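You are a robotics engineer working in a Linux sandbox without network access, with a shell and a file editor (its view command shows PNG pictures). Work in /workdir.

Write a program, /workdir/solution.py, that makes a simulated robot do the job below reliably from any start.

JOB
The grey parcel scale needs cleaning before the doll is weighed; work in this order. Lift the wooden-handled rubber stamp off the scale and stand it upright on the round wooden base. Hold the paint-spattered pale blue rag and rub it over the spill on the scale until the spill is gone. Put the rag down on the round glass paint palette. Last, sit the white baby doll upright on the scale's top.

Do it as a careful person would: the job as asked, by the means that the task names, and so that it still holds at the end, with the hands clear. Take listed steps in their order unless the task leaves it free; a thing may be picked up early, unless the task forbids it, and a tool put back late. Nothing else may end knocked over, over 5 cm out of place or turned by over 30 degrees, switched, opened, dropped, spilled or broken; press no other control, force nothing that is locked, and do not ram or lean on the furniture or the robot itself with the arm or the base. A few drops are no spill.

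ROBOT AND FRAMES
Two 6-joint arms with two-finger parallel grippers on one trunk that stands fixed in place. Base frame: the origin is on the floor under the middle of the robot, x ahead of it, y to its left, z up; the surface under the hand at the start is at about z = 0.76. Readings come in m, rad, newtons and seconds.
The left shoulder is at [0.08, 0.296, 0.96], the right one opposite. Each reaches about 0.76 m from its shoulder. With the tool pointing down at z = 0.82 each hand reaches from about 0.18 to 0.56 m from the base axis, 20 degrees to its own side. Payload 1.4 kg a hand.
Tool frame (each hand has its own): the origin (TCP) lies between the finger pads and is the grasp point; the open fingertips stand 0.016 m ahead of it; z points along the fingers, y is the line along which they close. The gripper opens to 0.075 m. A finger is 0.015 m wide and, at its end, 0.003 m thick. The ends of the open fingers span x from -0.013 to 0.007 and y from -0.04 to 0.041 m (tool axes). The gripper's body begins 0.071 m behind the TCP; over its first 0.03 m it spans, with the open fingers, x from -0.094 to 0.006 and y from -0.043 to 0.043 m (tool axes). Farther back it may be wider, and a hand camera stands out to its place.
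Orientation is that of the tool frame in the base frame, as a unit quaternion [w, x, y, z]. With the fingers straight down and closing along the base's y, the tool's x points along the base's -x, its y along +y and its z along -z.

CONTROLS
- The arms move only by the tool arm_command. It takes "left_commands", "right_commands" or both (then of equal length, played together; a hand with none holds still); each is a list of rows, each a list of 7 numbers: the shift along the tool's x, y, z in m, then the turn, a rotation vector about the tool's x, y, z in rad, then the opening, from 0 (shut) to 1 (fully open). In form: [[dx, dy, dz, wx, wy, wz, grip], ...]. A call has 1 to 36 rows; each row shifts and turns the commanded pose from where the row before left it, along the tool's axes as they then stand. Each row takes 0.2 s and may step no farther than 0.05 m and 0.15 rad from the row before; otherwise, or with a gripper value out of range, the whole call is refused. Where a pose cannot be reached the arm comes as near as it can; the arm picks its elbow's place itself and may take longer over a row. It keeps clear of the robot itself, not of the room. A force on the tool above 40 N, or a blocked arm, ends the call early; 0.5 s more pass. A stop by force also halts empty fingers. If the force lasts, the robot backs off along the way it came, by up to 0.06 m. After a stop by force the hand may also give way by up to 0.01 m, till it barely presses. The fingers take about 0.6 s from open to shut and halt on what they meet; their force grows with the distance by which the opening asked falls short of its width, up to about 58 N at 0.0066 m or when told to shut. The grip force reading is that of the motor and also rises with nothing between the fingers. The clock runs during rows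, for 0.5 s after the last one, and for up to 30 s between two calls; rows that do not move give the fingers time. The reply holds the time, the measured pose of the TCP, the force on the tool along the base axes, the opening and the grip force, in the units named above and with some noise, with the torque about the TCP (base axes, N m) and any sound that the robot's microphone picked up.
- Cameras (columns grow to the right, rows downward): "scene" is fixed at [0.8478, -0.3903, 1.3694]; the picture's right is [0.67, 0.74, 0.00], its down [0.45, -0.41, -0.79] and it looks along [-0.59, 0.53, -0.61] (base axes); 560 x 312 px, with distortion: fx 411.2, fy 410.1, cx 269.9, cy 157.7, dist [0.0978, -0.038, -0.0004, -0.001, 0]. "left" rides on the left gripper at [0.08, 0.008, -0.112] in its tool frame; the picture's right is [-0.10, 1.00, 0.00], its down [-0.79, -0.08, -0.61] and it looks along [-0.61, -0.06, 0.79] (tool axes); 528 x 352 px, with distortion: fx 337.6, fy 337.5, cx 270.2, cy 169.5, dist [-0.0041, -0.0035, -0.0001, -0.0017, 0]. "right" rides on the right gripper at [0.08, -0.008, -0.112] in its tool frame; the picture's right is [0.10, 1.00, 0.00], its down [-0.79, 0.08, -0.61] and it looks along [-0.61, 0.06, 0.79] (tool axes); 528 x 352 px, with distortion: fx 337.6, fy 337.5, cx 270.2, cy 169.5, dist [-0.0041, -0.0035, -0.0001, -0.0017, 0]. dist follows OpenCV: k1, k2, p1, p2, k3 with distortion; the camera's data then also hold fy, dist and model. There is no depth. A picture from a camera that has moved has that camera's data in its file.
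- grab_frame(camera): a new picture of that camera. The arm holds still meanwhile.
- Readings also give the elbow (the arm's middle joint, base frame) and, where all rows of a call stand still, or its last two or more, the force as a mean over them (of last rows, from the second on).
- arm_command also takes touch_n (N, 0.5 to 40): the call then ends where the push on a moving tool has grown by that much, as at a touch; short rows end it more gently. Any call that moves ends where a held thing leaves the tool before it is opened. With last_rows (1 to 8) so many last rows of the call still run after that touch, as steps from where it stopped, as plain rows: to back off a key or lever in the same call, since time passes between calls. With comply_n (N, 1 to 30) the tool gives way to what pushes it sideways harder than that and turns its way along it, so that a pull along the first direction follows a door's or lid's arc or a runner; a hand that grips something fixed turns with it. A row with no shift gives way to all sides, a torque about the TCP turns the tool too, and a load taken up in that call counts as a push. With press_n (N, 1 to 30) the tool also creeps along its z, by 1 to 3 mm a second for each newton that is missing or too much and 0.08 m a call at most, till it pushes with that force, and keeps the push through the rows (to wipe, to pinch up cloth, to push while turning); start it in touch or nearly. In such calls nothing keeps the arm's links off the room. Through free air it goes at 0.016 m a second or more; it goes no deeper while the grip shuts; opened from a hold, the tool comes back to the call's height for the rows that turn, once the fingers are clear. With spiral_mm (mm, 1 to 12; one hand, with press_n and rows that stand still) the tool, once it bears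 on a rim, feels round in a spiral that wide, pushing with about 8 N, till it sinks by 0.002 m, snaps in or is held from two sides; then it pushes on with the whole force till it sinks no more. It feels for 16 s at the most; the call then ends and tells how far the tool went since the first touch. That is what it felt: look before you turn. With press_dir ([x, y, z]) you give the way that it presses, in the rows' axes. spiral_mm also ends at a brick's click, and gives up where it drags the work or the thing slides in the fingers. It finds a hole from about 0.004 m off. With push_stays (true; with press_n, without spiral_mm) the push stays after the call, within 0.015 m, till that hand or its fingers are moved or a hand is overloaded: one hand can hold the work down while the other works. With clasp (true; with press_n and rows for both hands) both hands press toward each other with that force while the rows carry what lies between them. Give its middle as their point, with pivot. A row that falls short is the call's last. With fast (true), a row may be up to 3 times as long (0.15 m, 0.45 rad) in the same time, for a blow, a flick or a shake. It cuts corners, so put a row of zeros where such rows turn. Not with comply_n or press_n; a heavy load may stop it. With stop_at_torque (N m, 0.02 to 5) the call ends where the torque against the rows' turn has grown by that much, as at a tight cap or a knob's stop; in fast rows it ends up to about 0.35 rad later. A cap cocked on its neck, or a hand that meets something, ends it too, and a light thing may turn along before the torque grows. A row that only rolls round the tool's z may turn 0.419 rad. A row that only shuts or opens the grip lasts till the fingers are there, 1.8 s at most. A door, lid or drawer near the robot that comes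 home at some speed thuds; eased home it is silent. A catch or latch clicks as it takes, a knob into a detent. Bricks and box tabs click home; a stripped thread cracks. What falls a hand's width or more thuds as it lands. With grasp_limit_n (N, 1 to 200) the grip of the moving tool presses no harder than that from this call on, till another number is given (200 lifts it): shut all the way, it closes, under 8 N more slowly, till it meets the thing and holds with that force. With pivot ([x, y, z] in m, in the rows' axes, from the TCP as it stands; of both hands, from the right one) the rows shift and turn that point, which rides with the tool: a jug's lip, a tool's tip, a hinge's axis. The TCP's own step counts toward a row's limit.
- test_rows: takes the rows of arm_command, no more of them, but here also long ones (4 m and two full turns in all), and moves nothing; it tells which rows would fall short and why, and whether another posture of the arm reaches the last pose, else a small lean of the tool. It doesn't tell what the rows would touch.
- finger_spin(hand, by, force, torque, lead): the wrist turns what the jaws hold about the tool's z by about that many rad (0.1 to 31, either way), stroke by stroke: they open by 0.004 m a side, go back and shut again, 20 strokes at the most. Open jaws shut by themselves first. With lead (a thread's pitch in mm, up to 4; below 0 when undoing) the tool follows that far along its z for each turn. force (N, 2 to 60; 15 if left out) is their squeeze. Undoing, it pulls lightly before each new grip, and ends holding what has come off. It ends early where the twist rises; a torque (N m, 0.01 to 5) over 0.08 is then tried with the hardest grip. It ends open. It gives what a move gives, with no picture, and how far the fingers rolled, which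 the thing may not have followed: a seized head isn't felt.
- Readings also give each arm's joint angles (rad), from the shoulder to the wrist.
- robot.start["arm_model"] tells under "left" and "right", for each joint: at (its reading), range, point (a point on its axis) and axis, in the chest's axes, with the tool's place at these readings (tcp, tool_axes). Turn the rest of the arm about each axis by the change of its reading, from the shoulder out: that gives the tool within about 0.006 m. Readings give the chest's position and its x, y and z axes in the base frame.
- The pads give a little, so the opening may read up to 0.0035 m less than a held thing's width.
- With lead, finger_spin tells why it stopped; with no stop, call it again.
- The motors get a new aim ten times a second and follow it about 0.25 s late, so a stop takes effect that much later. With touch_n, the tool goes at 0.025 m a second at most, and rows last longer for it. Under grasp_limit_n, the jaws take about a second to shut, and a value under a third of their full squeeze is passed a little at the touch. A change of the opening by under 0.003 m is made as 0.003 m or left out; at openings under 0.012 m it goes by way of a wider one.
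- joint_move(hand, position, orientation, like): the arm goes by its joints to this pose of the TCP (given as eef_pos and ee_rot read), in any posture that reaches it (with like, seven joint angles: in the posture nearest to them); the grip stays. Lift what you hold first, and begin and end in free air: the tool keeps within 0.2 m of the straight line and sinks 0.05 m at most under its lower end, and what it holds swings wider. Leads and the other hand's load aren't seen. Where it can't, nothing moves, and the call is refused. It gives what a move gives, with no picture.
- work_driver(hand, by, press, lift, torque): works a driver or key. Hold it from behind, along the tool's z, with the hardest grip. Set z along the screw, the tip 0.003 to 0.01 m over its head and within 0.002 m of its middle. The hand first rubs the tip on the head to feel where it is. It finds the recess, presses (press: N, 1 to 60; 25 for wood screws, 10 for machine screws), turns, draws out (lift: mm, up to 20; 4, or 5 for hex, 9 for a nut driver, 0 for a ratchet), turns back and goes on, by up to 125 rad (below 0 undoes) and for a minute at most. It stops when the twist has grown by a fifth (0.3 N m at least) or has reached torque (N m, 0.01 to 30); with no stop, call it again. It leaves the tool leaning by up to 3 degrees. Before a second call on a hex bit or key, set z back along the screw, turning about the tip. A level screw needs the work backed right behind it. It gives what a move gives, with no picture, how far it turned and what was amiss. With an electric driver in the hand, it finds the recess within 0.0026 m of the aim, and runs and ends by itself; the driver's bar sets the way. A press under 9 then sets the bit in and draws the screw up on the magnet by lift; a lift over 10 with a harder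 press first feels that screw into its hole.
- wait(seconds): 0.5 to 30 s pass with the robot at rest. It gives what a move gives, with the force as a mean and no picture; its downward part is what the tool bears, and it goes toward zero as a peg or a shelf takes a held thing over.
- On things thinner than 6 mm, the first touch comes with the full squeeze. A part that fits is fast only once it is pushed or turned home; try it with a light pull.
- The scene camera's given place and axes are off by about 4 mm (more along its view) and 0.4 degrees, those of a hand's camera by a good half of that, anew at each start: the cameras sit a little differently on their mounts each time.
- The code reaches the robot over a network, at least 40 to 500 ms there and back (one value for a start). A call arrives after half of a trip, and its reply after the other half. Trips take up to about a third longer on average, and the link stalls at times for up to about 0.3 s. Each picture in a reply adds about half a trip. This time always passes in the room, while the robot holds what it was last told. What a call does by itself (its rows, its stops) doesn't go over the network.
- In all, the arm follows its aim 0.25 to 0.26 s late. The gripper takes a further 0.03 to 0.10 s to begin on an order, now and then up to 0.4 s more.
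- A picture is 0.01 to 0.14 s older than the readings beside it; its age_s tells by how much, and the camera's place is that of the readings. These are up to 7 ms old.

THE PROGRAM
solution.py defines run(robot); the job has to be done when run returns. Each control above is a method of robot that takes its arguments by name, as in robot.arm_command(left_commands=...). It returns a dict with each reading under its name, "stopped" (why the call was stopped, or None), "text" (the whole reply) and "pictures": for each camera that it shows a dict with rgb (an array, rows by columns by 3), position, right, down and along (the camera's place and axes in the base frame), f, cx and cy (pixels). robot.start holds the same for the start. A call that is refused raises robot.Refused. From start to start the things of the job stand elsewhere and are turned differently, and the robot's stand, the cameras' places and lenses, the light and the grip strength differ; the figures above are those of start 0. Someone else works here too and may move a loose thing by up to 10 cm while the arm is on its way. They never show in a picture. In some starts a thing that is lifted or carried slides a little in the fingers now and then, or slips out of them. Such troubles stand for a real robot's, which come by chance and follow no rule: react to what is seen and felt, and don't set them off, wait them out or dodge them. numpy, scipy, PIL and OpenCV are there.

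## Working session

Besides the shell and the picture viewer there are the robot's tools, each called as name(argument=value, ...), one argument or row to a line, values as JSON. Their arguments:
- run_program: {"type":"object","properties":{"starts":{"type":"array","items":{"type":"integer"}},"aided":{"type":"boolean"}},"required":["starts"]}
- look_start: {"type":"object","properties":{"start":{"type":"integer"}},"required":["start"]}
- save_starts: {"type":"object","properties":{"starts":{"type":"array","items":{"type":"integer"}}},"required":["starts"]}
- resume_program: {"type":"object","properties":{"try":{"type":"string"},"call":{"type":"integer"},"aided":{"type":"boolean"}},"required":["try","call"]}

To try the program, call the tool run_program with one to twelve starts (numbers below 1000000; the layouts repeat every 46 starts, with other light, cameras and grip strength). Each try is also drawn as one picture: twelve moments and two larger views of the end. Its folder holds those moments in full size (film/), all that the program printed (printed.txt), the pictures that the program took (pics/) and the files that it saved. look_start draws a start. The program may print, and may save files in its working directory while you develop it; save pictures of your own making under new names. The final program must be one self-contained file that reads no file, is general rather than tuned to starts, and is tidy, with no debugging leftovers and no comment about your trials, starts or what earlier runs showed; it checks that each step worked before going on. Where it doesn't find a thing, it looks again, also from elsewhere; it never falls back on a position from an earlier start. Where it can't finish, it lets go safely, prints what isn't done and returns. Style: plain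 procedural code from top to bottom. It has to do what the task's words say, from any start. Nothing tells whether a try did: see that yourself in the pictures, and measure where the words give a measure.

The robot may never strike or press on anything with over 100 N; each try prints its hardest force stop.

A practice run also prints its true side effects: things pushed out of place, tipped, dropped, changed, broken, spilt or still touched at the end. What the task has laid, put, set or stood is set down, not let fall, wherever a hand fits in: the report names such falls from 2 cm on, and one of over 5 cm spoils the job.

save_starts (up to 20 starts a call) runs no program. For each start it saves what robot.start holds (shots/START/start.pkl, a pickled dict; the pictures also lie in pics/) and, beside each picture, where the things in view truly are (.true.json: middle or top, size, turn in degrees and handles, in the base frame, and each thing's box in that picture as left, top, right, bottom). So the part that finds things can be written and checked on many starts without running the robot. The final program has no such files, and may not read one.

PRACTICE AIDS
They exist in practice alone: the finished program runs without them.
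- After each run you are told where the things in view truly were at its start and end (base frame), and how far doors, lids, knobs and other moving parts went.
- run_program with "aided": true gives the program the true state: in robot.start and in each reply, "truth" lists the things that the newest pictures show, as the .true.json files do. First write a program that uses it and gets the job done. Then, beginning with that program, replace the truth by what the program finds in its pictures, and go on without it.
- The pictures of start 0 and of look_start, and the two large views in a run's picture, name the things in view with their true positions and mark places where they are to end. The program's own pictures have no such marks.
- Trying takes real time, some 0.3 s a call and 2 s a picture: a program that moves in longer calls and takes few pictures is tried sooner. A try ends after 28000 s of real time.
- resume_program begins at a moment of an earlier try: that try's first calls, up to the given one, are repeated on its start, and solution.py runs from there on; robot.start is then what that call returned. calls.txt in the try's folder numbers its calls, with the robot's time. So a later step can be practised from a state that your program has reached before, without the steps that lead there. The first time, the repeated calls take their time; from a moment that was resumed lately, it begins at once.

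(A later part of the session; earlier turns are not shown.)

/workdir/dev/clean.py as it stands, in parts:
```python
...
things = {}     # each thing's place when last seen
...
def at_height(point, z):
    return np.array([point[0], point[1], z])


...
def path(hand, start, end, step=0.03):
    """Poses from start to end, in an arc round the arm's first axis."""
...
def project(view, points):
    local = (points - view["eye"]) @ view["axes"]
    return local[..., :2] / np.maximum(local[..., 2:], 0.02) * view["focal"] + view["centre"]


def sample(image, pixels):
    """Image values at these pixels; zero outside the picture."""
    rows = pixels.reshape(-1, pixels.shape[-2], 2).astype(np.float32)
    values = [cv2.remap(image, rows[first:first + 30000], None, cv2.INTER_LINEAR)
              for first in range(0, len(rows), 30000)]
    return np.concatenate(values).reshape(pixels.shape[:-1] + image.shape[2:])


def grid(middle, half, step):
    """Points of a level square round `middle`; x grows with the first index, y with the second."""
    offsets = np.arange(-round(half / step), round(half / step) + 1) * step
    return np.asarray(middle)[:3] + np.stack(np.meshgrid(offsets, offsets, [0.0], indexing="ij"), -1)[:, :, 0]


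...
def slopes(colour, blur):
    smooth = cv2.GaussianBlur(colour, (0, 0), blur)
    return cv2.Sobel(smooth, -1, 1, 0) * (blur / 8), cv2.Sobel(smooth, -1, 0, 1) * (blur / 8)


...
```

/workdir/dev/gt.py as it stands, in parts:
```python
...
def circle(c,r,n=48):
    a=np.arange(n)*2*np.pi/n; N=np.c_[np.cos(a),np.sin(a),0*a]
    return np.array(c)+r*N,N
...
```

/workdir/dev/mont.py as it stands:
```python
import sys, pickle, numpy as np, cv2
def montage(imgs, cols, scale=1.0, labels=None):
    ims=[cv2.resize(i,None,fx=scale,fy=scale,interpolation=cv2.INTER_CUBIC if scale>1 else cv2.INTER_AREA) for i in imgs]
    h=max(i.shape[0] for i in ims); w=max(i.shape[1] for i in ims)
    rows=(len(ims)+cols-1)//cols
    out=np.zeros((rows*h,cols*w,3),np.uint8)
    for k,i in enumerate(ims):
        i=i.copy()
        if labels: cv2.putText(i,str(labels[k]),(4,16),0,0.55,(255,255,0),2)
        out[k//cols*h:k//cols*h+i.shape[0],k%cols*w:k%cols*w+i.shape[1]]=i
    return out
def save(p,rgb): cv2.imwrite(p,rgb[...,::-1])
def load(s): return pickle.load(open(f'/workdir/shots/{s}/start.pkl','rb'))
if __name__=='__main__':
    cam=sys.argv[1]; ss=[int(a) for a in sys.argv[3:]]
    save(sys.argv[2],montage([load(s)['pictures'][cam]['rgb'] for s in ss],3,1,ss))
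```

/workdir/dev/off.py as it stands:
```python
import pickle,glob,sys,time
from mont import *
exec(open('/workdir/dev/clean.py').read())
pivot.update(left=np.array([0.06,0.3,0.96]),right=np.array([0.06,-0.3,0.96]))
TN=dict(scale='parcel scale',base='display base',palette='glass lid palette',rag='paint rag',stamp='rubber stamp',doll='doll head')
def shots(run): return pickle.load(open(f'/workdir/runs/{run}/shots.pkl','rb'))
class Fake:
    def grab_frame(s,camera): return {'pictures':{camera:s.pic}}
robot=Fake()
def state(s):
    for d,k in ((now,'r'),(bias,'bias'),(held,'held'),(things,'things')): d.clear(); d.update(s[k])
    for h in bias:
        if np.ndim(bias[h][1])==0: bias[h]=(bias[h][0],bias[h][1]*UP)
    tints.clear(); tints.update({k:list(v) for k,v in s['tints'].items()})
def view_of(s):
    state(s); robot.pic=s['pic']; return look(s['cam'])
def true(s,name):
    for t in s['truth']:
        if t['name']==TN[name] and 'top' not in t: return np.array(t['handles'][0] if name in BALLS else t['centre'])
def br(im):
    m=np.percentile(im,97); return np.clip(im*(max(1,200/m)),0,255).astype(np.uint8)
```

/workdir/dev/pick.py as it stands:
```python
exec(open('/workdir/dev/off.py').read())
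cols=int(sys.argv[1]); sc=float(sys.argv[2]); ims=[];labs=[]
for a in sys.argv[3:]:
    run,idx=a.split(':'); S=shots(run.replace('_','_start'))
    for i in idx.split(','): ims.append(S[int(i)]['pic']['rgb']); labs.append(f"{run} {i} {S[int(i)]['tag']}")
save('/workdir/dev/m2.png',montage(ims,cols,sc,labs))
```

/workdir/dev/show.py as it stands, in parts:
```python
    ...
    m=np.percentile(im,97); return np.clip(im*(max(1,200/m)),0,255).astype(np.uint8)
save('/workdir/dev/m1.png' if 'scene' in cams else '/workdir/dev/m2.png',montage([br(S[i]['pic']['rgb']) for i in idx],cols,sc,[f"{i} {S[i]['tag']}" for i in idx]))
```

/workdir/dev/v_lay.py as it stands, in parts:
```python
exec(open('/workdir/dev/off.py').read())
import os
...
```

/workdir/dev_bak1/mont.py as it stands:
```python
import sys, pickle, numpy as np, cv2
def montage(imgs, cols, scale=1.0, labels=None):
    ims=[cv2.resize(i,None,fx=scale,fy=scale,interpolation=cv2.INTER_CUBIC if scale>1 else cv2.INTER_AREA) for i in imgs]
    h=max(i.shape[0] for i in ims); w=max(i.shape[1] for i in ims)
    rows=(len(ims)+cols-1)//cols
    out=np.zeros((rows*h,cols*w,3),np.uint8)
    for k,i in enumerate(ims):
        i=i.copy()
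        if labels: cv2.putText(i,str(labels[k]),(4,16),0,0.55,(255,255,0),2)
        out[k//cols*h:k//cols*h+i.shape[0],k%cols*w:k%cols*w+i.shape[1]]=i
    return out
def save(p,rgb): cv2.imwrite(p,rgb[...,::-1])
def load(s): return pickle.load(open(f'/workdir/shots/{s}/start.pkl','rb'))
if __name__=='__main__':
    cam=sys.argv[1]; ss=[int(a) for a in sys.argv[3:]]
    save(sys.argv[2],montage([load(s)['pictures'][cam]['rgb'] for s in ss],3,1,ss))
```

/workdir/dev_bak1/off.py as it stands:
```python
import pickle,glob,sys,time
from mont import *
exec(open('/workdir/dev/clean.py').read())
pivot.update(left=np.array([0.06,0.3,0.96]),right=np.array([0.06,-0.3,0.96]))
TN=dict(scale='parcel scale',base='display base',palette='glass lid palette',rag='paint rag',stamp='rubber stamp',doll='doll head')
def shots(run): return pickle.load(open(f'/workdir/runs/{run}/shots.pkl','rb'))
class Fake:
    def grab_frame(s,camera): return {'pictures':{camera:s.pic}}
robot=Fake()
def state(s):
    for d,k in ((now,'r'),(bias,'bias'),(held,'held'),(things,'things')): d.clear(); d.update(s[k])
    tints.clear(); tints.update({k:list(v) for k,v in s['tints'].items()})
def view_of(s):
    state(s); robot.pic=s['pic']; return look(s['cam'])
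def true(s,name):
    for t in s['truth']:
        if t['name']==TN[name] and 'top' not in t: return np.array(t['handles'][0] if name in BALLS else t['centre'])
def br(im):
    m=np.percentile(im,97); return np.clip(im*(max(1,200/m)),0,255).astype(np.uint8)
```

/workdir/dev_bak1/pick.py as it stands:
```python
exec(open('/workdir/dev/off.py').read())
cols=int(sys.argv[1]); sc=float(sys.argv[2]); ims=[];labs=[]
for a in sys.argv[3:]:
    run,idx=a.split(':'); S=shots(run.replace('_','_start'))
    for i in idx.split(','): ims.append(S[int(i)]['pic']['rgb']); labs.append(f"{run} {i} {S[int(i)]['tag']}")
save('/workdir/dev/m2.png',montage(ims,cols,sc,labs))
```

run_program(
  starts=[462,923,4604,9205,46006,470],
  aided=true,
)

```text
start 462: the program ran to its end; ended at 381 s after 247 calls; force stops 0; side effects: none; picture: runs/012_start462/film.png
truly, at the start (base frame, m): rubber stamp middle [0.433, 0.107, 0.817], turned -140.0 degrees; display base top [0.647, -0.09, 0.771], turned -123.0 degrees; paint rag middle [0.353, 0.358, 0.761], its own corners [[0.243, 0.451, 0.761], [0.258, 0.254, 0.761], [0.456, 0.268, 0.761], [0.441, 0.465, 0.761]], 100% lying open; glass lid palette middle [0.585, 0.366, 0.768], turned 14.0 degrees; baby doll middle [0.287, -0.089, 0.795], turned 123.0 degrees; parcel scale pan top [0.398, 0.12, 0.778], turned -90.0 degrees; doll head middle [0.285, -0.09, 0.86], turned to -0.0 degrees (shut 0.0, open 90.0); doll right arm middle [0.253, -0.07, 0.805], turned to -0.0 degrees (shut 0.0, open 60.0); doll left arm middle [0.291, -0.128, 0.805], turned to -0.0 degrees (shut 0.0, open 60.0); doll right leg middle [0.247, -0.085, 0.771], turned to 0.0 degrees (shut 0.0, open 80.0); doll left leg middle [0.275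, -0.127, 0.771], turned to 0.0 degrees (shut 0.0, open 80.0); parcel scale tare button middle [0.294, 0.065, 0.779], slid to -0.0 (shut 0.0, open 0.002); parcel scale middle [0.38, 0.12, 0.769], turned -90.0 degrees; silicone finger cap middle [0.548, 0.507, 0.767], turned 161.0 degrees; silicone finger cap middle [0.6, 0.523, 0.767], turned -137.0 degrees; display base middle [0.647, -0.09, 0.766], turned -123.0 degrees
truly, at the end (base frame, m): rubber stamp middle [0.644, -0.093, 0.811], turned -168.0 degrees; display base top [0.647, -0.09, 0.771], turned -123.0 degrees; paint rag middle [0.59, 0.377, 0.791], its own corners [[0.587, 0.353, 0.777], [0.526, 0.369, 0.774], [0.636, 0.395, 0.772], [0.65, 0.407, 0.769]], 16% lying open; glass lid palette middle [0.585, 0.366, 0.768], turned 14.0 degrees; baby doll middle [0.41, 0.13, 0.813], turned 132.0 degrees; doll right arm middle [0.373, 0.144, 0.823], turned to -0.0 degrees (shut 0.0, open 60.0); doll head middle [0.408, 0.129, 0.878], turned to 0.1 degrees (shut 0.0, open 90.0); silicone finger cap middle [0.548, 0.507, 0.767], turned 161.0 degrees; doll right leg middle [0.37, 0.128, 0.789], turned to 0.0 degrees (shut 0.0, open 80.0); parcel scale middle [0.38, 0.118, 0.769], turned -91.0 degrees; doll left arm middle [0.42, 0.092, 0.823], turned to -0.0 degrees (shut 0.0, open 60.0); silicone finger cap middle [0.6, 0.523, 0.767], turned -137.0 degrees; doll left leg middle [0.404, 0.091, 0.789], turned to 0.0 degrees (shut 0.0, open 80.0)
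truly, parts that move: doll head turns from 0 (shut) to 90 (open) degrees: -0 at the start, -0 to 0.1 on the way, 0.1 at the end; doll right arm turns from 0 (shut) to 60 (open) degrees: -0 at the start, -0 to -0 on the way, -0 at the end; doll left arm turns from 0 (shut) to 60 (open) degrees: -0 at the start, -0 to -0 on the way, -0 at the end; doll right leg turns from 0 (shut) to 80 (open) degrees: 0 at the start, 0 to 0 on the way, 0 at the end; doll left leg turns from 0 (shut) to 80 (open) degrees: 0 at the start, 0 to 0 on the way, 0 at the end; parcel scale tare button slides from 0 (shut) to 2 (open) mm: -0 at the start, -0 to -0 on the way, -0 at the end; glue gun trigger turns from 0 (shut) to 17 (open) degrees: -0 at the start, -0 to -0 on the way, -0 at the end; glue gun stand turns from 70 (shut) to 0 (open) degrees: 0 at the start, 0 to 0 on the way, 0 at the end
Done: find the things
Done: stand the stamp on the wooden base
Done: wipe the spill off the scale
Done: put the rag on the palette
Done: sit the doll on the scale

start 923: the program ran to its end; ended at 306 s after 265 calls; force stops 0; side effects: none; picture: runs/012_start923/film.png
truly, at the start (base frame, m): rubber stamp middle [0.346, 0.081, 0.817], turned 130.0 degrees; display base top [0.458, -0.197, 0.771], turned 18.0 degrees; paint rag middle [0.253, 0.308, 0.761], its own corners [[0.143, 0.401, 0.761], [0.158, 0.204, 0.761], [0.356, 0.218, 0.761], [0.341, 0.415, 0.761]], 100% lying open; glass lid palette middle [0.502, 0.33, 0.768], turned -99.0 degrees; baby doll middle [0.303, -0.243, 0.795], turned 2.0 degrees; parcel scale pan top [0.298, 0.07, 0.778], turned -90.0 degrees; doll head middle [0.303, -0.241, 0.86], turned to 0.0 degrees (shut 0.0, open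 90.0); doll right arm middle [0.337, -0.224, 0.805], turned to -0.0 degrees (shut 0.0, open 60.0); doll left arm middle [0.268, -0.226, 0.805], turned to -0.0 degrees (shut 0.0, open 60.0); doll right leg middle [0.327, -0.211, 0.771], turned to -0.0 degrees (shut 0.0, open 80.0); doll left leg middle [0.277, -0.213, 0.771], turned to -0.0 degrees (shut 0.0, open 80.0); parcel scale middle [0.28, 0.07, 0.769], turned -90.0 degrees; display base middle [0.458, -0.197, 0.766], turned 18.0 degrees; moss bag middle [0.529, 0.04, 0.77]; glue trimming middle [0.602, 0.138, 0.761], its own corners [[0.588, 0.15, 0.761], [0.603, 0.132, 0.761], [0.614, 0.13, 0.761], [0.616, 0.137, 0.761]], 100% lying open; silicone finger cap middle [0.448, 0.457, 0.767], turned 161.0 degrees
truly, at the end (base frame, m): rubber stamp middle [0.452, -0.201, 0.811], turned 127.0 degrees; display base top [0.458, -0.197, 0.771], turned 18.0 degrees; paint rag middle [0.505, 0.327, 0.787], its own corners [[0.535, 0.288, 0.773], [0.52, 0.314, 0.779], [0.6, 0.339, 0.766], [0.482, 0.308, 0.776]], 26% lying open; glass lid palette middle [0.502, 0.33, 0.768], turned -99.0 degrees; baby doll middle [0.299, 0.069, 0.813], turned 27.0 degrees; silicone finger cap middle [0.448, 0.457, 0.767], turned 161.0 degrees; silicone finger cap middle [0.5, 0.473, 0.767], turned -137.0 degrees; silicone finger cap middle [0.53, 0.551, 0.767], turned -161.0 degrees; doll right arm middle [0.321, 0.101, 0.823], turned to -0.0 degrees (shut 0.0, open 60.0); display base middle [0.458, -0.197, 0.766], turned 18.0 degrees; doll right leg middle [0.307, 0.108, 0.789], turned to -0.0 degrees (shut 0.0, open 80.0); doll head middle [0.298, 0.071, 0.878], turned to -0.4 degrees (shut 0.0, open 90.0); doll left arm middle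 [0.259, 0.069, 0.823], turned to -0.0 degrees (shut 0.0, open 60.0); doll left leg middle [0.262, 0.085, 0.789], turned to -0.0 degrees (shut 0.0, open 80.0); glue gun trigger middle [0.563, 0.599, 0.777], turned to -0.0 degrees (shut 0.0, open 17.0); parcel scale middle [0.28, 0.07, 0.769], turned -90.0 degrees
truly, parts that move: doll head turns from 0 (shut) to 90 (open) degrees: 0 at the start, -0.4 to 0 on the way, -0.4 at the end; doll right arm turns from 0 (shut) to 60 (open) degrees: -0 at the start, -0 to -0 on the way, -0 at the end; doll left arm turns from 0 (shut) to 60 (open) degrees: -0 at the start, -0 to -0 on the way, -0 at the end; doll right leg turns from 0 (shut) to 80 (open) degrees: -0 at the start, -0 to -0 on the way, -0 at the end; doll left leg turns from 0 (shut) to 80 (open) degrees: -0 at the start, -0 to -0 on the way, -0 at the end; parcel scale tare button slides from 0 (shut) to 2 (open) mm: -0 at the start, -0 to -0 on the way, -0 at the end; glue gun trigger turns from 0 (shut) to 17 (open) degrees: -0 at the start, -0 to -0 on the way, -0 at the end; loaded glue stick slides from 0 (shut) to 110 (open) mm: 0 at the start, 0 to 0 on the way, 0 at the end
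Done: find the things
Done: stand the stamp on the wooden base
Done: wipe the spill off the scale
Done: put the rag on the palette
Done: sit the doll on the scale

start 4604: the program ran to its end; ended at 273 s after 229 calls; force stops 0; side effects: none; picture: runs/012_start4604/film.png
truly, at the start (base frame, m): rubber stamp middle [0.402, 0.082, 0.817], turned -90.0 degrees; display base top [0.454, -0.115, 0.771], turned -7.0 degrees; paint rag middle [0.303, 0.308, 0.761], its own corners [[0.193, 0.401, 0.761], [0.208, 0.204, 0.761], [0.406, 0.218, 0.761], [0.391, 0.415, 0.761]], 100% lying open; glass lid palette middle [0.542, 0.304, 0.768], turned 114.0 degrees; baby doll middle [0.216, -0.089, 0.795], turned -175.0 degrees; parcel scale pan top [0.348, 0.07, 0.778], turned -90.0 degrees; doll head middle [0.216, -0.091, 0.86], turned to -0.0 degrees (shut 0.0, open 90.0); doll left arm middle [0.252, -0.104, 0.805], turned to -0.0 degrees (shut 0.0, open 60.0); doll right arm middle [0.183, -0.11, 0.805], turned to -0.0 degrees (shut 0.0, open 60.0); parcel scale tare button middle [0.244, 0.015, 0.779], slid to -0.0 (shut 0.0, open 0.002); doll left leg middle [0.244, -0.118, 0.771], turned to -0.0 degrees (shut 0.0, open 80.0); doll right leg middle [0.193, -0.122, 0.771], turned to -0.0 degrees (shut 0.0, open 80.0); parcel scale middle [0.33, 0.07, 0.769], turned -90.0 degrees; display base middle [0.454, -0.115, 0.766], turned -7.0 degrees; silicone finger cap middle [0.498, 0.458, 0.767], turned 161.0 degrees; moss bag middle [0.579, 0.04, 0.77]
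truly, at the end (base frame, m): rubber stamp middle [0.445, -0.118, 0.811], turned -112.0 degrees; display base top [0.454, -0.115, 0.771], turned -7.0 degrees; paint rag middle [0.536, 0.327, 0.788], its own corners [[0.509, 0.324, 0.775], [0.498, 0.308, 0.774], [0.578, 0.325, 0.774], [0.618, 0.338, 0.768]], 22% lying open; glass lid palette middle [0.542, 0.304, 0.768], turned 114.0 degrees; baby doll middle [0.347, 0.066, 0.813], turned -159.0 degrees; parcel scale pan top [0.348, 0.07, 0.778], turned -90.0 degrees; silicone finger cap middle [0.498, 0.458, 0.767], turned 161.0 degrees; silicone finger cap middle [0.55, 0.473, 0.767], turned -137.0 degrees; doll head middle [0.347, 0.064, 0.878], turned to -0.0 degrees (shut 0.0, open 90.0); silicone finger cap middle [0.58, 0.551, 0.767], turned -161.0 degrees; parcel scale middle [0.33, 0.07, 0.769], turned -90.0 degrees; doll left arm middle [0.386, 0.061, 0.823], turned to -0.0 degrees (shut 0.0, open 60.0); doll right arm middle [0.321, 0.036, 0.823], turned to -0.0 degrees (shut 0.0, open 60.0)
truly, parts that move: doll head turns from 0 (shut) to 90 (open) degrees: -0 at the start, -0 to -0 on the way, -0 at the end; doll left arm turns from 0 (shut) to 60 (open) degrees: -0 at the start, -0 to -0 on the way, -0 at the end; doll right arm turns from 0 (shut) to 60 (open) degrees: -0 at the start, -0 to -0 on the way, -0 at the end; parcel scale tare button slides from 0 (shut) to 2 (open) mm: -0 at the start, -0 to -0 on the way, -0 at the end; doll left leg turns from 0 (shut) to 80 (open) degrees: -0 at the start, -0 to -0 on the way, 0 at the end; doll right leg turns from 0 (shut) to 80 (open) degrees: -0 at the start, -0 to -0 on the way, 0 at the end; glue gun trigger turns from 0 (shut) to 17 (open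) degrees: -0 at the start, -0 to -0 on the way, -0 at the end; glue gun stand turns from 70 (shut) to 0 (open) degrees: 0 at the start, 0 to 0 on the way, 0 at the end
Done: find the things
Done: stand the stamp on the wooden base
Done: wipe the spill off the scale
Done: put the rag on the palette
Done: sit the doll on the scale

start 9205: the program ran to its end; ended at 308 s after 238 calls; force stops 0; side effects: none; picture: runs/012_start9205/film.png
truly, at the start (base frame, m): rubber stamp middle [0.39, 0.117, 0.817], turned 79.0 degrees; display base top [0.568, -0.029, 0.771], turned -72.0 degrees; paint rag middle [0.303, 0.358, 0.761], its own corners [[0.193, 0.451, 0.761], [0.208, 0.254, 0.761], [0.406, 0.268, 0.761], [0.391, 0.465, 0.761]], 100% lying open; glass lid palette middle [0.527, 0.359, 0.768], turned -85.0 degrees; baby doll middle [0.365, -0.024, 0.795], turned -172.0 degrees; parcel scale pan top [0.348, 0.12, 0.778], turned -90.0 degrees; doll head middle [0.365, -0.026, 0.86], turned to 0.0 degrees (shut 0.0, open 90.0); doll right arm middle [0.333, -0.047, 0.805], turned to -0.0 degrees (shut 0.0, open 60.0); parcel scale tare button middle [0.244, 0.065, 0.779], slid to -0.0 (shut 0.0, open 0.002); doll right leg middle [0.344, -0.059, 0.771], turned to 0.0 degrees (shut 0.0, open 80.0); doll left arm middle [0.402, -0.037, 0.805], turned to -0.0 degrees (shut 0.0, open 60.0); doll left leg middle [0.395, -0.051, 0.771], turned to -0.0 degrees (shut 0.0, open 80.0); parcel scale middle [0.33, 0.12, 0.769], turned -90.0 degrees; silicone finger cap middle [0.498, 0.507, 0.767], turned 161.0 degrees; display base middle [0.568, -0.029, 0.766], turned -72.0 degrees; silicone finger cap middle [0.55, 0.523, 0.767], turned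 -137.0 degrees
truly, at the end (base frame, m): rubber stamp middle [0.571, -0.038, 0.811], turned 73.0 degrees; display base top [0.568, -0.029, 0.771], turned -72.0 degrees; paint rag middle [0.529, 0.363, 0.788], its own corners [[0.533, 0.351, 0.777], [0.5, 0.346, 0.777], [0.564, 0.325, 0.776], [0.587, 0.374, 0.772]], 22% lying open; glass lid palette middle [0.527, 0.359, 0.768], turned -85.0 degrees; baby doll middle [0.35, 0.114, 0.813], turned -159.0 degrees; parcel scale pan top [0.348, 0.12, 0.778], turned -90.0 degrees; silicone finger cap middle [0.498, 0.507, 0.767], turned 161.0 degrees; doll head middle [0.351, 0.112, 0.878], turned to -0.0 degrees (shut 0.0, open 90.0); parcel scale middle [0.33, 0.12, 0.769], turned -90.0 degrees; doll right arm middle [0.324, 0.084, 0.823], turned to -0.0 degrees (shut 0.0, open 60.0); doll left arm middle [0.389, 0.109, 0.823], turned to -0.0 degrees (shut 0.0, open 60.0); silicone finger cap middle [0.55, 0.523, 0.767], turned -137.0 degrees; doll right leg middle [0.337, 0.076, 0.789], turned to 0.0 degrees (shut 0.0, open 80.0); doll left leg middle [0.385, 0.094, 0.789], turned to 0.0 degrees (shut 0.0, open 80.0); silicone finger cap middle [0.58, 0.601, 0.767], turned -161.0 degrees
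truly, parts that move: doll head turns from 0 (shut) to 90 (open) degrees: 0 at the start, 0 to 0 on the way, -0 at the end; doll right arm turns from 0 (shut) to 60 (open) degrees: -0 at the start, -0 to -0 on the way, -0 at the end; parcel scale tare button slides from 0 (shut) to 2 (open) mm: -0 at the start, -0 to -0 on the way, -0 at the end; doll right leg turns from 0 (shut) to 80 (open) degrees: 0 at the start, 0 to 0 on the way, 0 at the end; doll left arm turns from 0 (shut) to 60 (open) degrees: -0 at the start, -0 to -0 on the way, -0 at the end; doll left leg turns from 0 (shut) to 80 (open) degrees: -0 at the start, -0 to -0 on the way, 0 at the end; glue gun stand turns from 70 (shut) to 0 (open) degrees: 0 at the start, 0 to 0 on the way, 0 at the end; loaded glue stick slides from 0 (shut) to 110 (open) mm: 0 at the start, 0 to 0 on the way, 0 at the end
Done: find the things
Done: stand the stamp on the wooden base
Done: wipe the spill off the scale
Done: put the rag on the palette
Done: sit the doll on the scale

start 46006: the program ran to its end; ended at 440 s after 285 calls; force stops 0; side effects: none; picture: runs/012_start46006/film.png
truly, at the start (base frame, m): rubber stamp middle [0.334, 0.117, 0.817], turned 106.0 degrees; display base top [0.496, -0.093, 0.771], turned -20.0 degrees; paint rag middle [0.253, 0.358, 0.761], its own corners [[0.143, 0.451, 0.761], [0.158, 0.254, 0.761], [0.356, 0.268, 0.761], [0.341, 0.465, 0.761]], 100% lying open; glass lid palette middle [0.501, 0.324, 0.768], turned -178.0 degrees; baby doll middle [0.277, -0.239, 0.795], turned 71.0 degrees; parcel scale pan top [0.298, 0.12, 0.778], turned -90.0 degrees; doll right arm middle [0.271, -0.2, 0.805], turned to -0.0 degrees (shut 0.0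, open 60.0); parcel scale tare button middle [0.194, 0.065, 0.779], slid to -0.0 (shut 0.0, open 0.002); doll head middle [0.275, -0.238, 0.86], turned to -0.0 degrees (shut 0.0, open 90.0); doll right leg middle [0.256, -0.205, 0.771], turned to 0.0 degrees (shut 0.0, open 80.0); parcel scale middle [0.28, 0.12, 0.769], turned -90.0 degrees; doll left leg middle [0.239, -0.253, 0.771], turned to 0.0 degrees (shut 0.0, open 80.0); silicone finger cap middle [0.448, 0.507, 0.767], turned 161.0 degrees; display base middle [0.496, -0.093, 0.766], turned -20.0 degrees; silicone finger cap middle [0.5, 0.523, 0.767], turned -137.0 degrees; glue trimming middle [0.602, 0.188, 0.761], its own corners [[0.588, 0.2, 0.761], [0.603, 0.182, 0.761], [0.614, 0.18, 0.761], [0.616, 0.187, 0.761]], 100% lying open
truly, at the end (base frame, m): rubber stamp middle [0.5, -0.092, 0.811], turned 76.0 degrees; display base top [0.496, -0.093, 0.771], turned -20.0 degrees; paint rag middle [0.49, 0.339, 0.786], its own corners [[0.518, 0.347, 0.776], [0.453, 0.309, 0.773], [0.518, 0.343, 0.778], [0.507, 0.446, 0.761]], 25% lying open; glass lid palette middle [0.501, 0.324, 0.768], turned -178.0 degrees; baby doll middle [0.305, 0.124, 0.813], turned 117.0 degrees; parcel scale pan top [0.3, 0.116, 0.778], turned -90.0 degrees; silicone finger cap middle [0.448, 0.507, 0.767], turned 161.0 degrees; doll right arm middle [0.273, 0.147, 0.823], turned to -0.0 degrees (shut 0.0, open 60.0); doll head middle [0.303, 0.123, 0.878], turned to -1.9 degrees (shut 0.0, open 90.0); doll right leg middle [0.265, 0.133, 0.789], turned to 0.0 degrees (shut 0.0, open 80.0); silicone finger cap middle [0.5, 0.523, 0.767], turned -137.0 degrees; parcel scale middle [0.282, 0.116, 0.769], turned -90.0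 degrees; doll left arm middle [0.305, 0.085, 0.823], turned to -0.0 degrees (shut 0.0, open 60.0); doll left leg middle [0.289, 0.087, 0.789], turned to 0.0 degrees (shut 0.0, open 80.0); silicone finger cap middle [0.53, 0.601, 0.767], turned -161.0 degrees
truly, parts that move: doll right arm turns from 0 (shut) to 60 (open) degrees: -0 at the start, -0 to -0 on the way, -0 at the end; parcel scale tare button slides from 0 (shut) to 2 (open) mm: -0 at the start, -0 to -0 on the way, -0 at the end; doll head turns from 0 (shut) to 90 (open) degrees: -0 at the start, -1.9 to -0 on the way, -1.9 at the end; doll right leg turns from 0 (shut) to 80 (open) degrees: 0 at the start, 0 to 0 on the way, 0 at the end; doll left leg turns from 0 (shut) to 80 (open) degrees: 0 at the start, 0 to 0 on the way, 0 at the end; doll left arm turns from 0 (shut) to 60 (open) degrees: -0 at the start, -0 to -0 on the way, -0 at the end; glue gun trigger turns from 0 (shut) to 17 (open) degrees: -0 at the start, -0 to -0 on the way, -0 at the end
Done: find the things
Done: stand the stamp on the wooden base
Done: wipe the spill off the scale
Done: put the rag on the palette
Done: sit the doll on the scale

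start 470: the program ran to its end; ended at 480 s after 336 calls; force stops 0; side effects: none; picture: runs/012_start470/film.png
truly, at the start (base frame, m): rubber stamp middle [0.359, 0.064, 0.817], turned 43.0 degrees; display base top [0.51, -0.117, 0.771], turned 166.0 degrees; paint rag middle [0.253, 0.308, 0.761], its own corners [[0.143, 0.401, 0.761], [0.158, 0.204, 0.761], [0.356, 0.218, 0.761], [0.341, 0.415, 0.761]], 100% lying open; glass lid palette middle [0.483, 0.3, 0.768], turned 165.0 degrees; baby doll middle [0.314, -0.293, 0.795], turned 46.0 degrees; parcel scale pan top [0.298, 0.07, 0.778], turned -90.0 degrees; doll right arm middle [0.325, -0.255, 0.805], turned to -0.0 degrees (shut 0.0, open 60.0); parcel scale middle [0.28, 0.07, 0.769], turned -90.0 degrees; parcel scale tare button middle [0.194, 0.015, 0.779], slid to -0.0 (shut 0.0, open 0.002); doll right leg middle [0.309, -0.253, 0.771], turned to -0.0 degrees (shut 0.0, open 80.0); display base middle [0.51, -0.117, 0.766], turned 166.0 degrees; doll left leg middle [0.274, -0.29, 0.771], turned to -0.0 degrees (shut 0.0, open 80.0); moss bag middle [0.529, 0.04, 0.77]; yarn comb middle [0.67, -0.09, 0.762], turned -82.0 degrees; spare glue stick middle [0.728, -0.035, 0.768], turned -95.0 degrees; spare glue stick middle [0.741, -0.035, 0.768], turned -95.0 degrees
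truly, at the end (base frame, m): rubber stamp middle [0.508, -0.113, 0.811], turned 15.0 degrees; display base top [0.51, -0.117, 0.771], turned 166.0 degrees; paint rag middle [0.227, 0.413, 0.784], its own corners [[0.25, 0.414, 0.761], [0.202, 0.394, 0.763], [0.211, 0.404, 0.761], [0.275, 0.476, 0.763]], 21% lying open; glass lid palette middle [0.483, 0.3, 0.768], turned 165.0 degrees; baby doll middle [0.314, -0.293, 0.795], turned 46.0 degrees; parcel scale pan top [0.298, 0.07, 0.778], turned -90.0 degrees; doll head middle [0.312, -0.292, 0.86], turned to -0.0 degrees (shut 0.0, open 90.0); doll left arm middle [0.277, -0.305, 0.805], turned to -0.0 degrees (shut 0.0, open 60.0); doll left leg middle [0.274, -0.29, 0.771], turned to -0.0 degrees (shut 0.0, open 80.0); doll right arm middle [0.325, -0.255, 0.805], turned to -0.0 degrees (shut 0.0, open 60.0); doll right leg middle [0.309, -0.253, 0.771], turned to -0.0 degrees (shut 0.0, open 80.0); silicone finger cap middle [0.448, 0.457, 0.767], turned 161.0 degrees; silicone finger cap middle [0.5, 0.473, 0.767], turned -137.0 degrees; parcel scale middle [0.28, 0.07, 0.769], turned -90.0 degrees; parcel scale tare button middle [0.194, 0.015, 0.779], slid to -0.0 (shut 0.0, open 0.002)
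truly, parts that move: doll right arm turns from 0 (shut) to 60 (open) degrees: -0 at the start, -0 to -0 on the way, -0 at the end; parcel scale tare button slides from 0 (shut) to 2 (open) mm: -0 at the start, -0 to -0 on the way, -0 at the end; doll right leg turns from 0 (shut) to 80 (open) degrees: -0 at the start, -0 to -0 on the way, -0 at the end; doll left leg turns from 0 (shut) to 80 (open) degrees: -0 at the start, -0 to -0 on the way, -0 at the end; doll head turns from 0 (shut) to 90 (open) degrees: -0 at the start, -0 to -0 on the way, -0 at the end; doll left arm turns from 0 (shut) to 60 (open) degrees: -0 at the start, -0 to -0 on the way, -0 at the end; glue gun trigger turns from 0 (shut) to 17 (open) degrees: -0 at the start, -0 to -0 on the way, -0 at the end
Done: find the things
Done: stand the stamp on the wooden base
Not done: wipe the spill off the scale
Not done: put the rag on the palette
Not done: sit the doll on the scale
```

```bash
cd /workdir/runs; for s in 462 923 4604 9205 46006 470; do echo == $s; grep -E "MISS|< inspect_scale|STOP|SOUND|< grasp|< look_past|REPICK|has_moved True" 012_start$s/log.txt | sed 's/tcp.*//; s/ r \[0\]//; s/shift None.*//; s/^ *[0-9.]* *//' | cut -c1-90 | tr '\n' ';'; echo; done; sed -n '/REPICK/,$p' 012_start470/log.txt | head -34 | cut -c1-150; cd ../dev;  python t_place.py 012 | tail -3
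```

```text
== 462
MISS scale #0 scene  other 0.35 ;MISS palette #0 scene  other 0.16 ;MISS doll #6 right  other 0.48 ;MISS doll #7 right  other 0.57 ;MISS doll #8 right  other 0.3 ;MISS doll #9 right  other 0.41 ;MISS doll #10 right  other 0.33 ;MISS doll #11 right  other 0.23 ;< grasp True ;< look_past_load True ;< inspect_scale <(5724, 3)> ;REPICK {'left': 'rag'} 0.007 30.2;< look_past_rag True ;< inspect_scale [] ;REPICK {'left': 'rag'} 0.0073 45.0;< look_past_rag True ;< grasp True ;< look_past_load True ;MISS scale #52 scene  other 0.27 ;
== 923
< grasp True ;< look_past_load True ;< inspect_scale <(5822, 3)> ;REPICK {'left': 'rag'} 0.0036 58.9;< look_past_rag True ;< inspect_scale <(23, 3)> ;< look_past_rag True ;MISS scale #30 scene  other 0.22 ;< inspect_scale [] ;REPICK {'left': 'rag'} 0.0065 20.5;< look_past_rag True ;< grasp True ;< look_past_load True ;
== 4604
< grasp True ;< look_past_load True ;< inspect_scale <(5692, 3)> ;REPICK {'left': 'rag'} 0.0048 55.3;< look_past_rag True ;< inspect_scale [] ;REPICK {'left': 'rag'} 0.0045 54.8;< look_past_rag True ;< grasp True ;< look_past_load True ;
== 9205
< grasp True ;< look_past_load True ;< inspect_scale <(5983, 3)> ;REPICK {'left': 'rag'} 0.0046 51.8;< look_past_rag True ;< inspect_scale [] ;REPICK {'left': 'rag'} 0.0065 28.2;< look_past_rag True ;< grasp True ;< look_past_load True ;
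== 46006
< grasp True ;< look_past_load True ;< inspect_scale <(5868, 3)> ;REPICK {'left': 'rag'} 0.0059 13.1;< look_past_rag True ;< inspect_scale <(104, 3)> ;< look_past_rag True ;< inspect_scale <(49, 3)> ;< look_past_rag True ;< inspect_scale <(7, 3)> ;REPICK {'left': 'rag'} 0.0048 59.0;< look_past_rag True ;< grasp True ;< look_past_load True ;
== 470
MISS stamp #6 right  other 0.34 ;MISS stamp #7 right  other 0.35 ;< grasp True ;< look_past_load True ;< inspect_scale <(5782, 3)> ;MISS rag #20 scene  other 0.15 ;REPICK {'left': 'rag'} 0.0031 59.5;< look_past_rag True ;< inspect_scale <(64, 3)> ;< look_past_rag True ;< inspect_scale <(63, 3)> ;< look_past_rag True ;< inspect_scale <(61, 3)> ;< look_past_rag True ;< inspect_scale <(56, 3)> ;< look_past_rag True ;< inspect_scale <(56, 3)> ;< look_past_rag True ;< inspect_scale <(55, 3)> ;< look_past_rag True ;< inspect_scale <(56, 3)> ;< look_past_rag True ;< inspect_scale <(51, 3)> ;< look_past_rag True ;
 144.1 REPICK {'left': 'rag'} 0.0031 59.5
 144.1 > rub left <(5782, 3)> 1
 144.1  > look_past_rag left scale
 147.0   spot scale #25 left [0.295, 0.078, 0.78, 0.023] r [0.81] other 0.43 shift [ 5  8 -1] err [15  8 11] 0.6s
 147.0  < look_past_rag True tcp [0.251, 0.239, 0.98] op 0.0029 59.0 Fz 1.9
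 152.2  > has_moved scale
 152.2   spot scale #26 scene [0.287, 0.074, 0.778, 0.009] r [0.45] other 0.13 shift [-8 -5 -2] err [7 4 9] 0.6s
 152.2  < has_moved False 
 152.2  > feel_down left 0.778
 158.7  < feel_down True tcp [0.307, 0.08, 0.804] op 0.0029 59.0 Fz 5.9
 180.0 < rub None tcp [0.327, 0.065, 0.806] op 0.0029 59.2 Fz 6.4
 186.0 > inspect_scale right
 186.0  > find scale right
 190.0   spot scale #27 right [0.288, 0.072, 0.779, 0.008] r [0.83] other 0.15 shift [-7 -6 -1] err [ 8  2 10] 0.6s
 190.0  < find view 
 192.7  spot scale #28 right [0.289, 0.07, 0.78, 0.006] r [0.81] other 0.09 shift [ 1 -3  1] err [ 9  0 11] 0.6s
 197.2 < inspect_scale <(64, 3)> tcp [0.227, -0.443, 0.981] op 0.0749 0.0 Fz -2.3
 197.2 > rub left <(64, 3)> 0
 197.2  > look_past_rag left scale
 199.8   spot scale #29 left [0.294, 0.079, 0.78, 0.018] r [0.8] other 0.41 shift [5 9 0] err [14  9 11] 0.5s
 199.8  < look_past_rag True tcp [0.252, 0.24, 0.974] op 0.0028 58.7 Fz -4.0
 205.6  > has_moved scale
 205.6   spot scale #30 scene [0.287, 0.073, 0.778, 0.014] r [0.52] other 0.2 shift [-8 -6 -2] err [7 3 9] 0.4s
 205.6  < has_moved False 
 205.6  > feel_down left 0.778
 212.2  < feel_down True tcp [0.311, 0.032, 0.805] op 0.0027 59.1 Fz 4.4
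 215.9 < rub None tcp [0.313, 0.031, 0.805] op 0.0027 58.7 Fz 6.1
 222.3 > inspect_scale right
 222.3  > find scale right
 226.1   spot scale #31 right [0.287, 0.073, 0.778, 0.008] r [0.83] other 0.14 shift [-7 -6 -2] err [7 3 9] 0.5s
 226.1  < find view 
 228.5  spot scale #32 right [0.289, 0.071, 0.78, 0.005] r [0.8] other 0.08 shift [ 2 -2  2] err [ 9  1 11] 0.5s
 233.0 < inspect_scale <(63, 3)> tcp [0.225, -0.444, 0.979] op 0.0749 0.1 Fz 2.8
 233.0 > rub left <(63, 3)> 1
first, first+o, second, second+o, scene+o
mean [[-1.5, -5.5], [-0.5, -1.7], [1.9, -2.3], [2.9, 1.5], [5.0, -0.0]]
std [[5.5, 2.7], [6.8, 3.1], [7.9, 2.8], [7.0, 4.0], [7.8, 7.2]]
```

```bash
cd /workdir/dev; python pick.py 3 1.0 012_470:27,26,30,31,34,38
```

```text
(no output)
```

View /workdir/dev/m2.png

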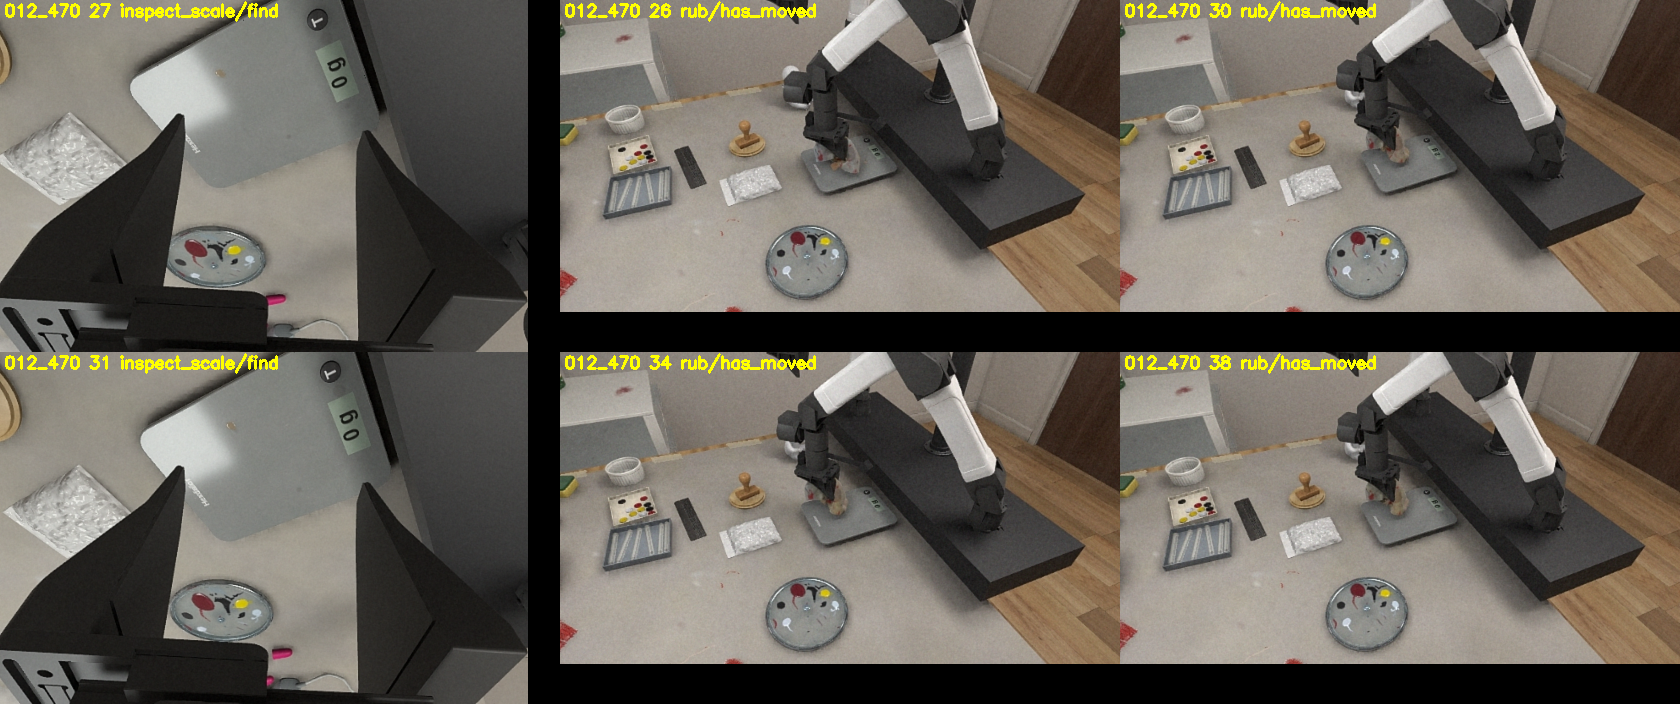

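```bash
cd /workdir/dev; cat > v_heap.py <<'E'
exec(open('/workdir/dev/off.py').read())
import os
ims=[];ims2=[];ims3=[]
for run in sorted(glob.glob('/workdir/runs/012*')):
    S=shots(os.path.basename(run))
    for i,s in enumerate(S):
        if s['tag'].endswith('heap') and not S[i-1]['tag'].endswith('heap'):
            v=view_of(s); px=project(v,grid(at_height(things['rag'],0.785),0.15,0.002)); cl=sample(v['clear'],px)[...,None]
            im=(br(sample(s['pic']['rgb'],px))*(0.5+0.5*cl)).astype(np.uint8)
            T=true(s,'rag'); q=((T-things['rag'][:3])/0.002+75).astype(int); cv2.circle(im,(int(q[1]),int(q[0])),3,(0,255,0),1); ims.append(im)
            c=sample(v['colour'],px); ims3.append(np.clip(128+np.dstack([c[...,1]*400,c[...,0]*120,-c[...,1]*400]),0,255).astype(np.uint8))
            a,d=slopes(c,1.0); ims2.append(np.repeat(np.clip(np.sqrt((a**2+d**2).sum(2))[...,None]*5000*cl,0,255).astype(np.uint8),3,2))
save('/workdir/dev/m1.png',montage(ims+ims2+ims3,len(ims),1.05))
E
python v_heap.py
```

```text
(no output)
```

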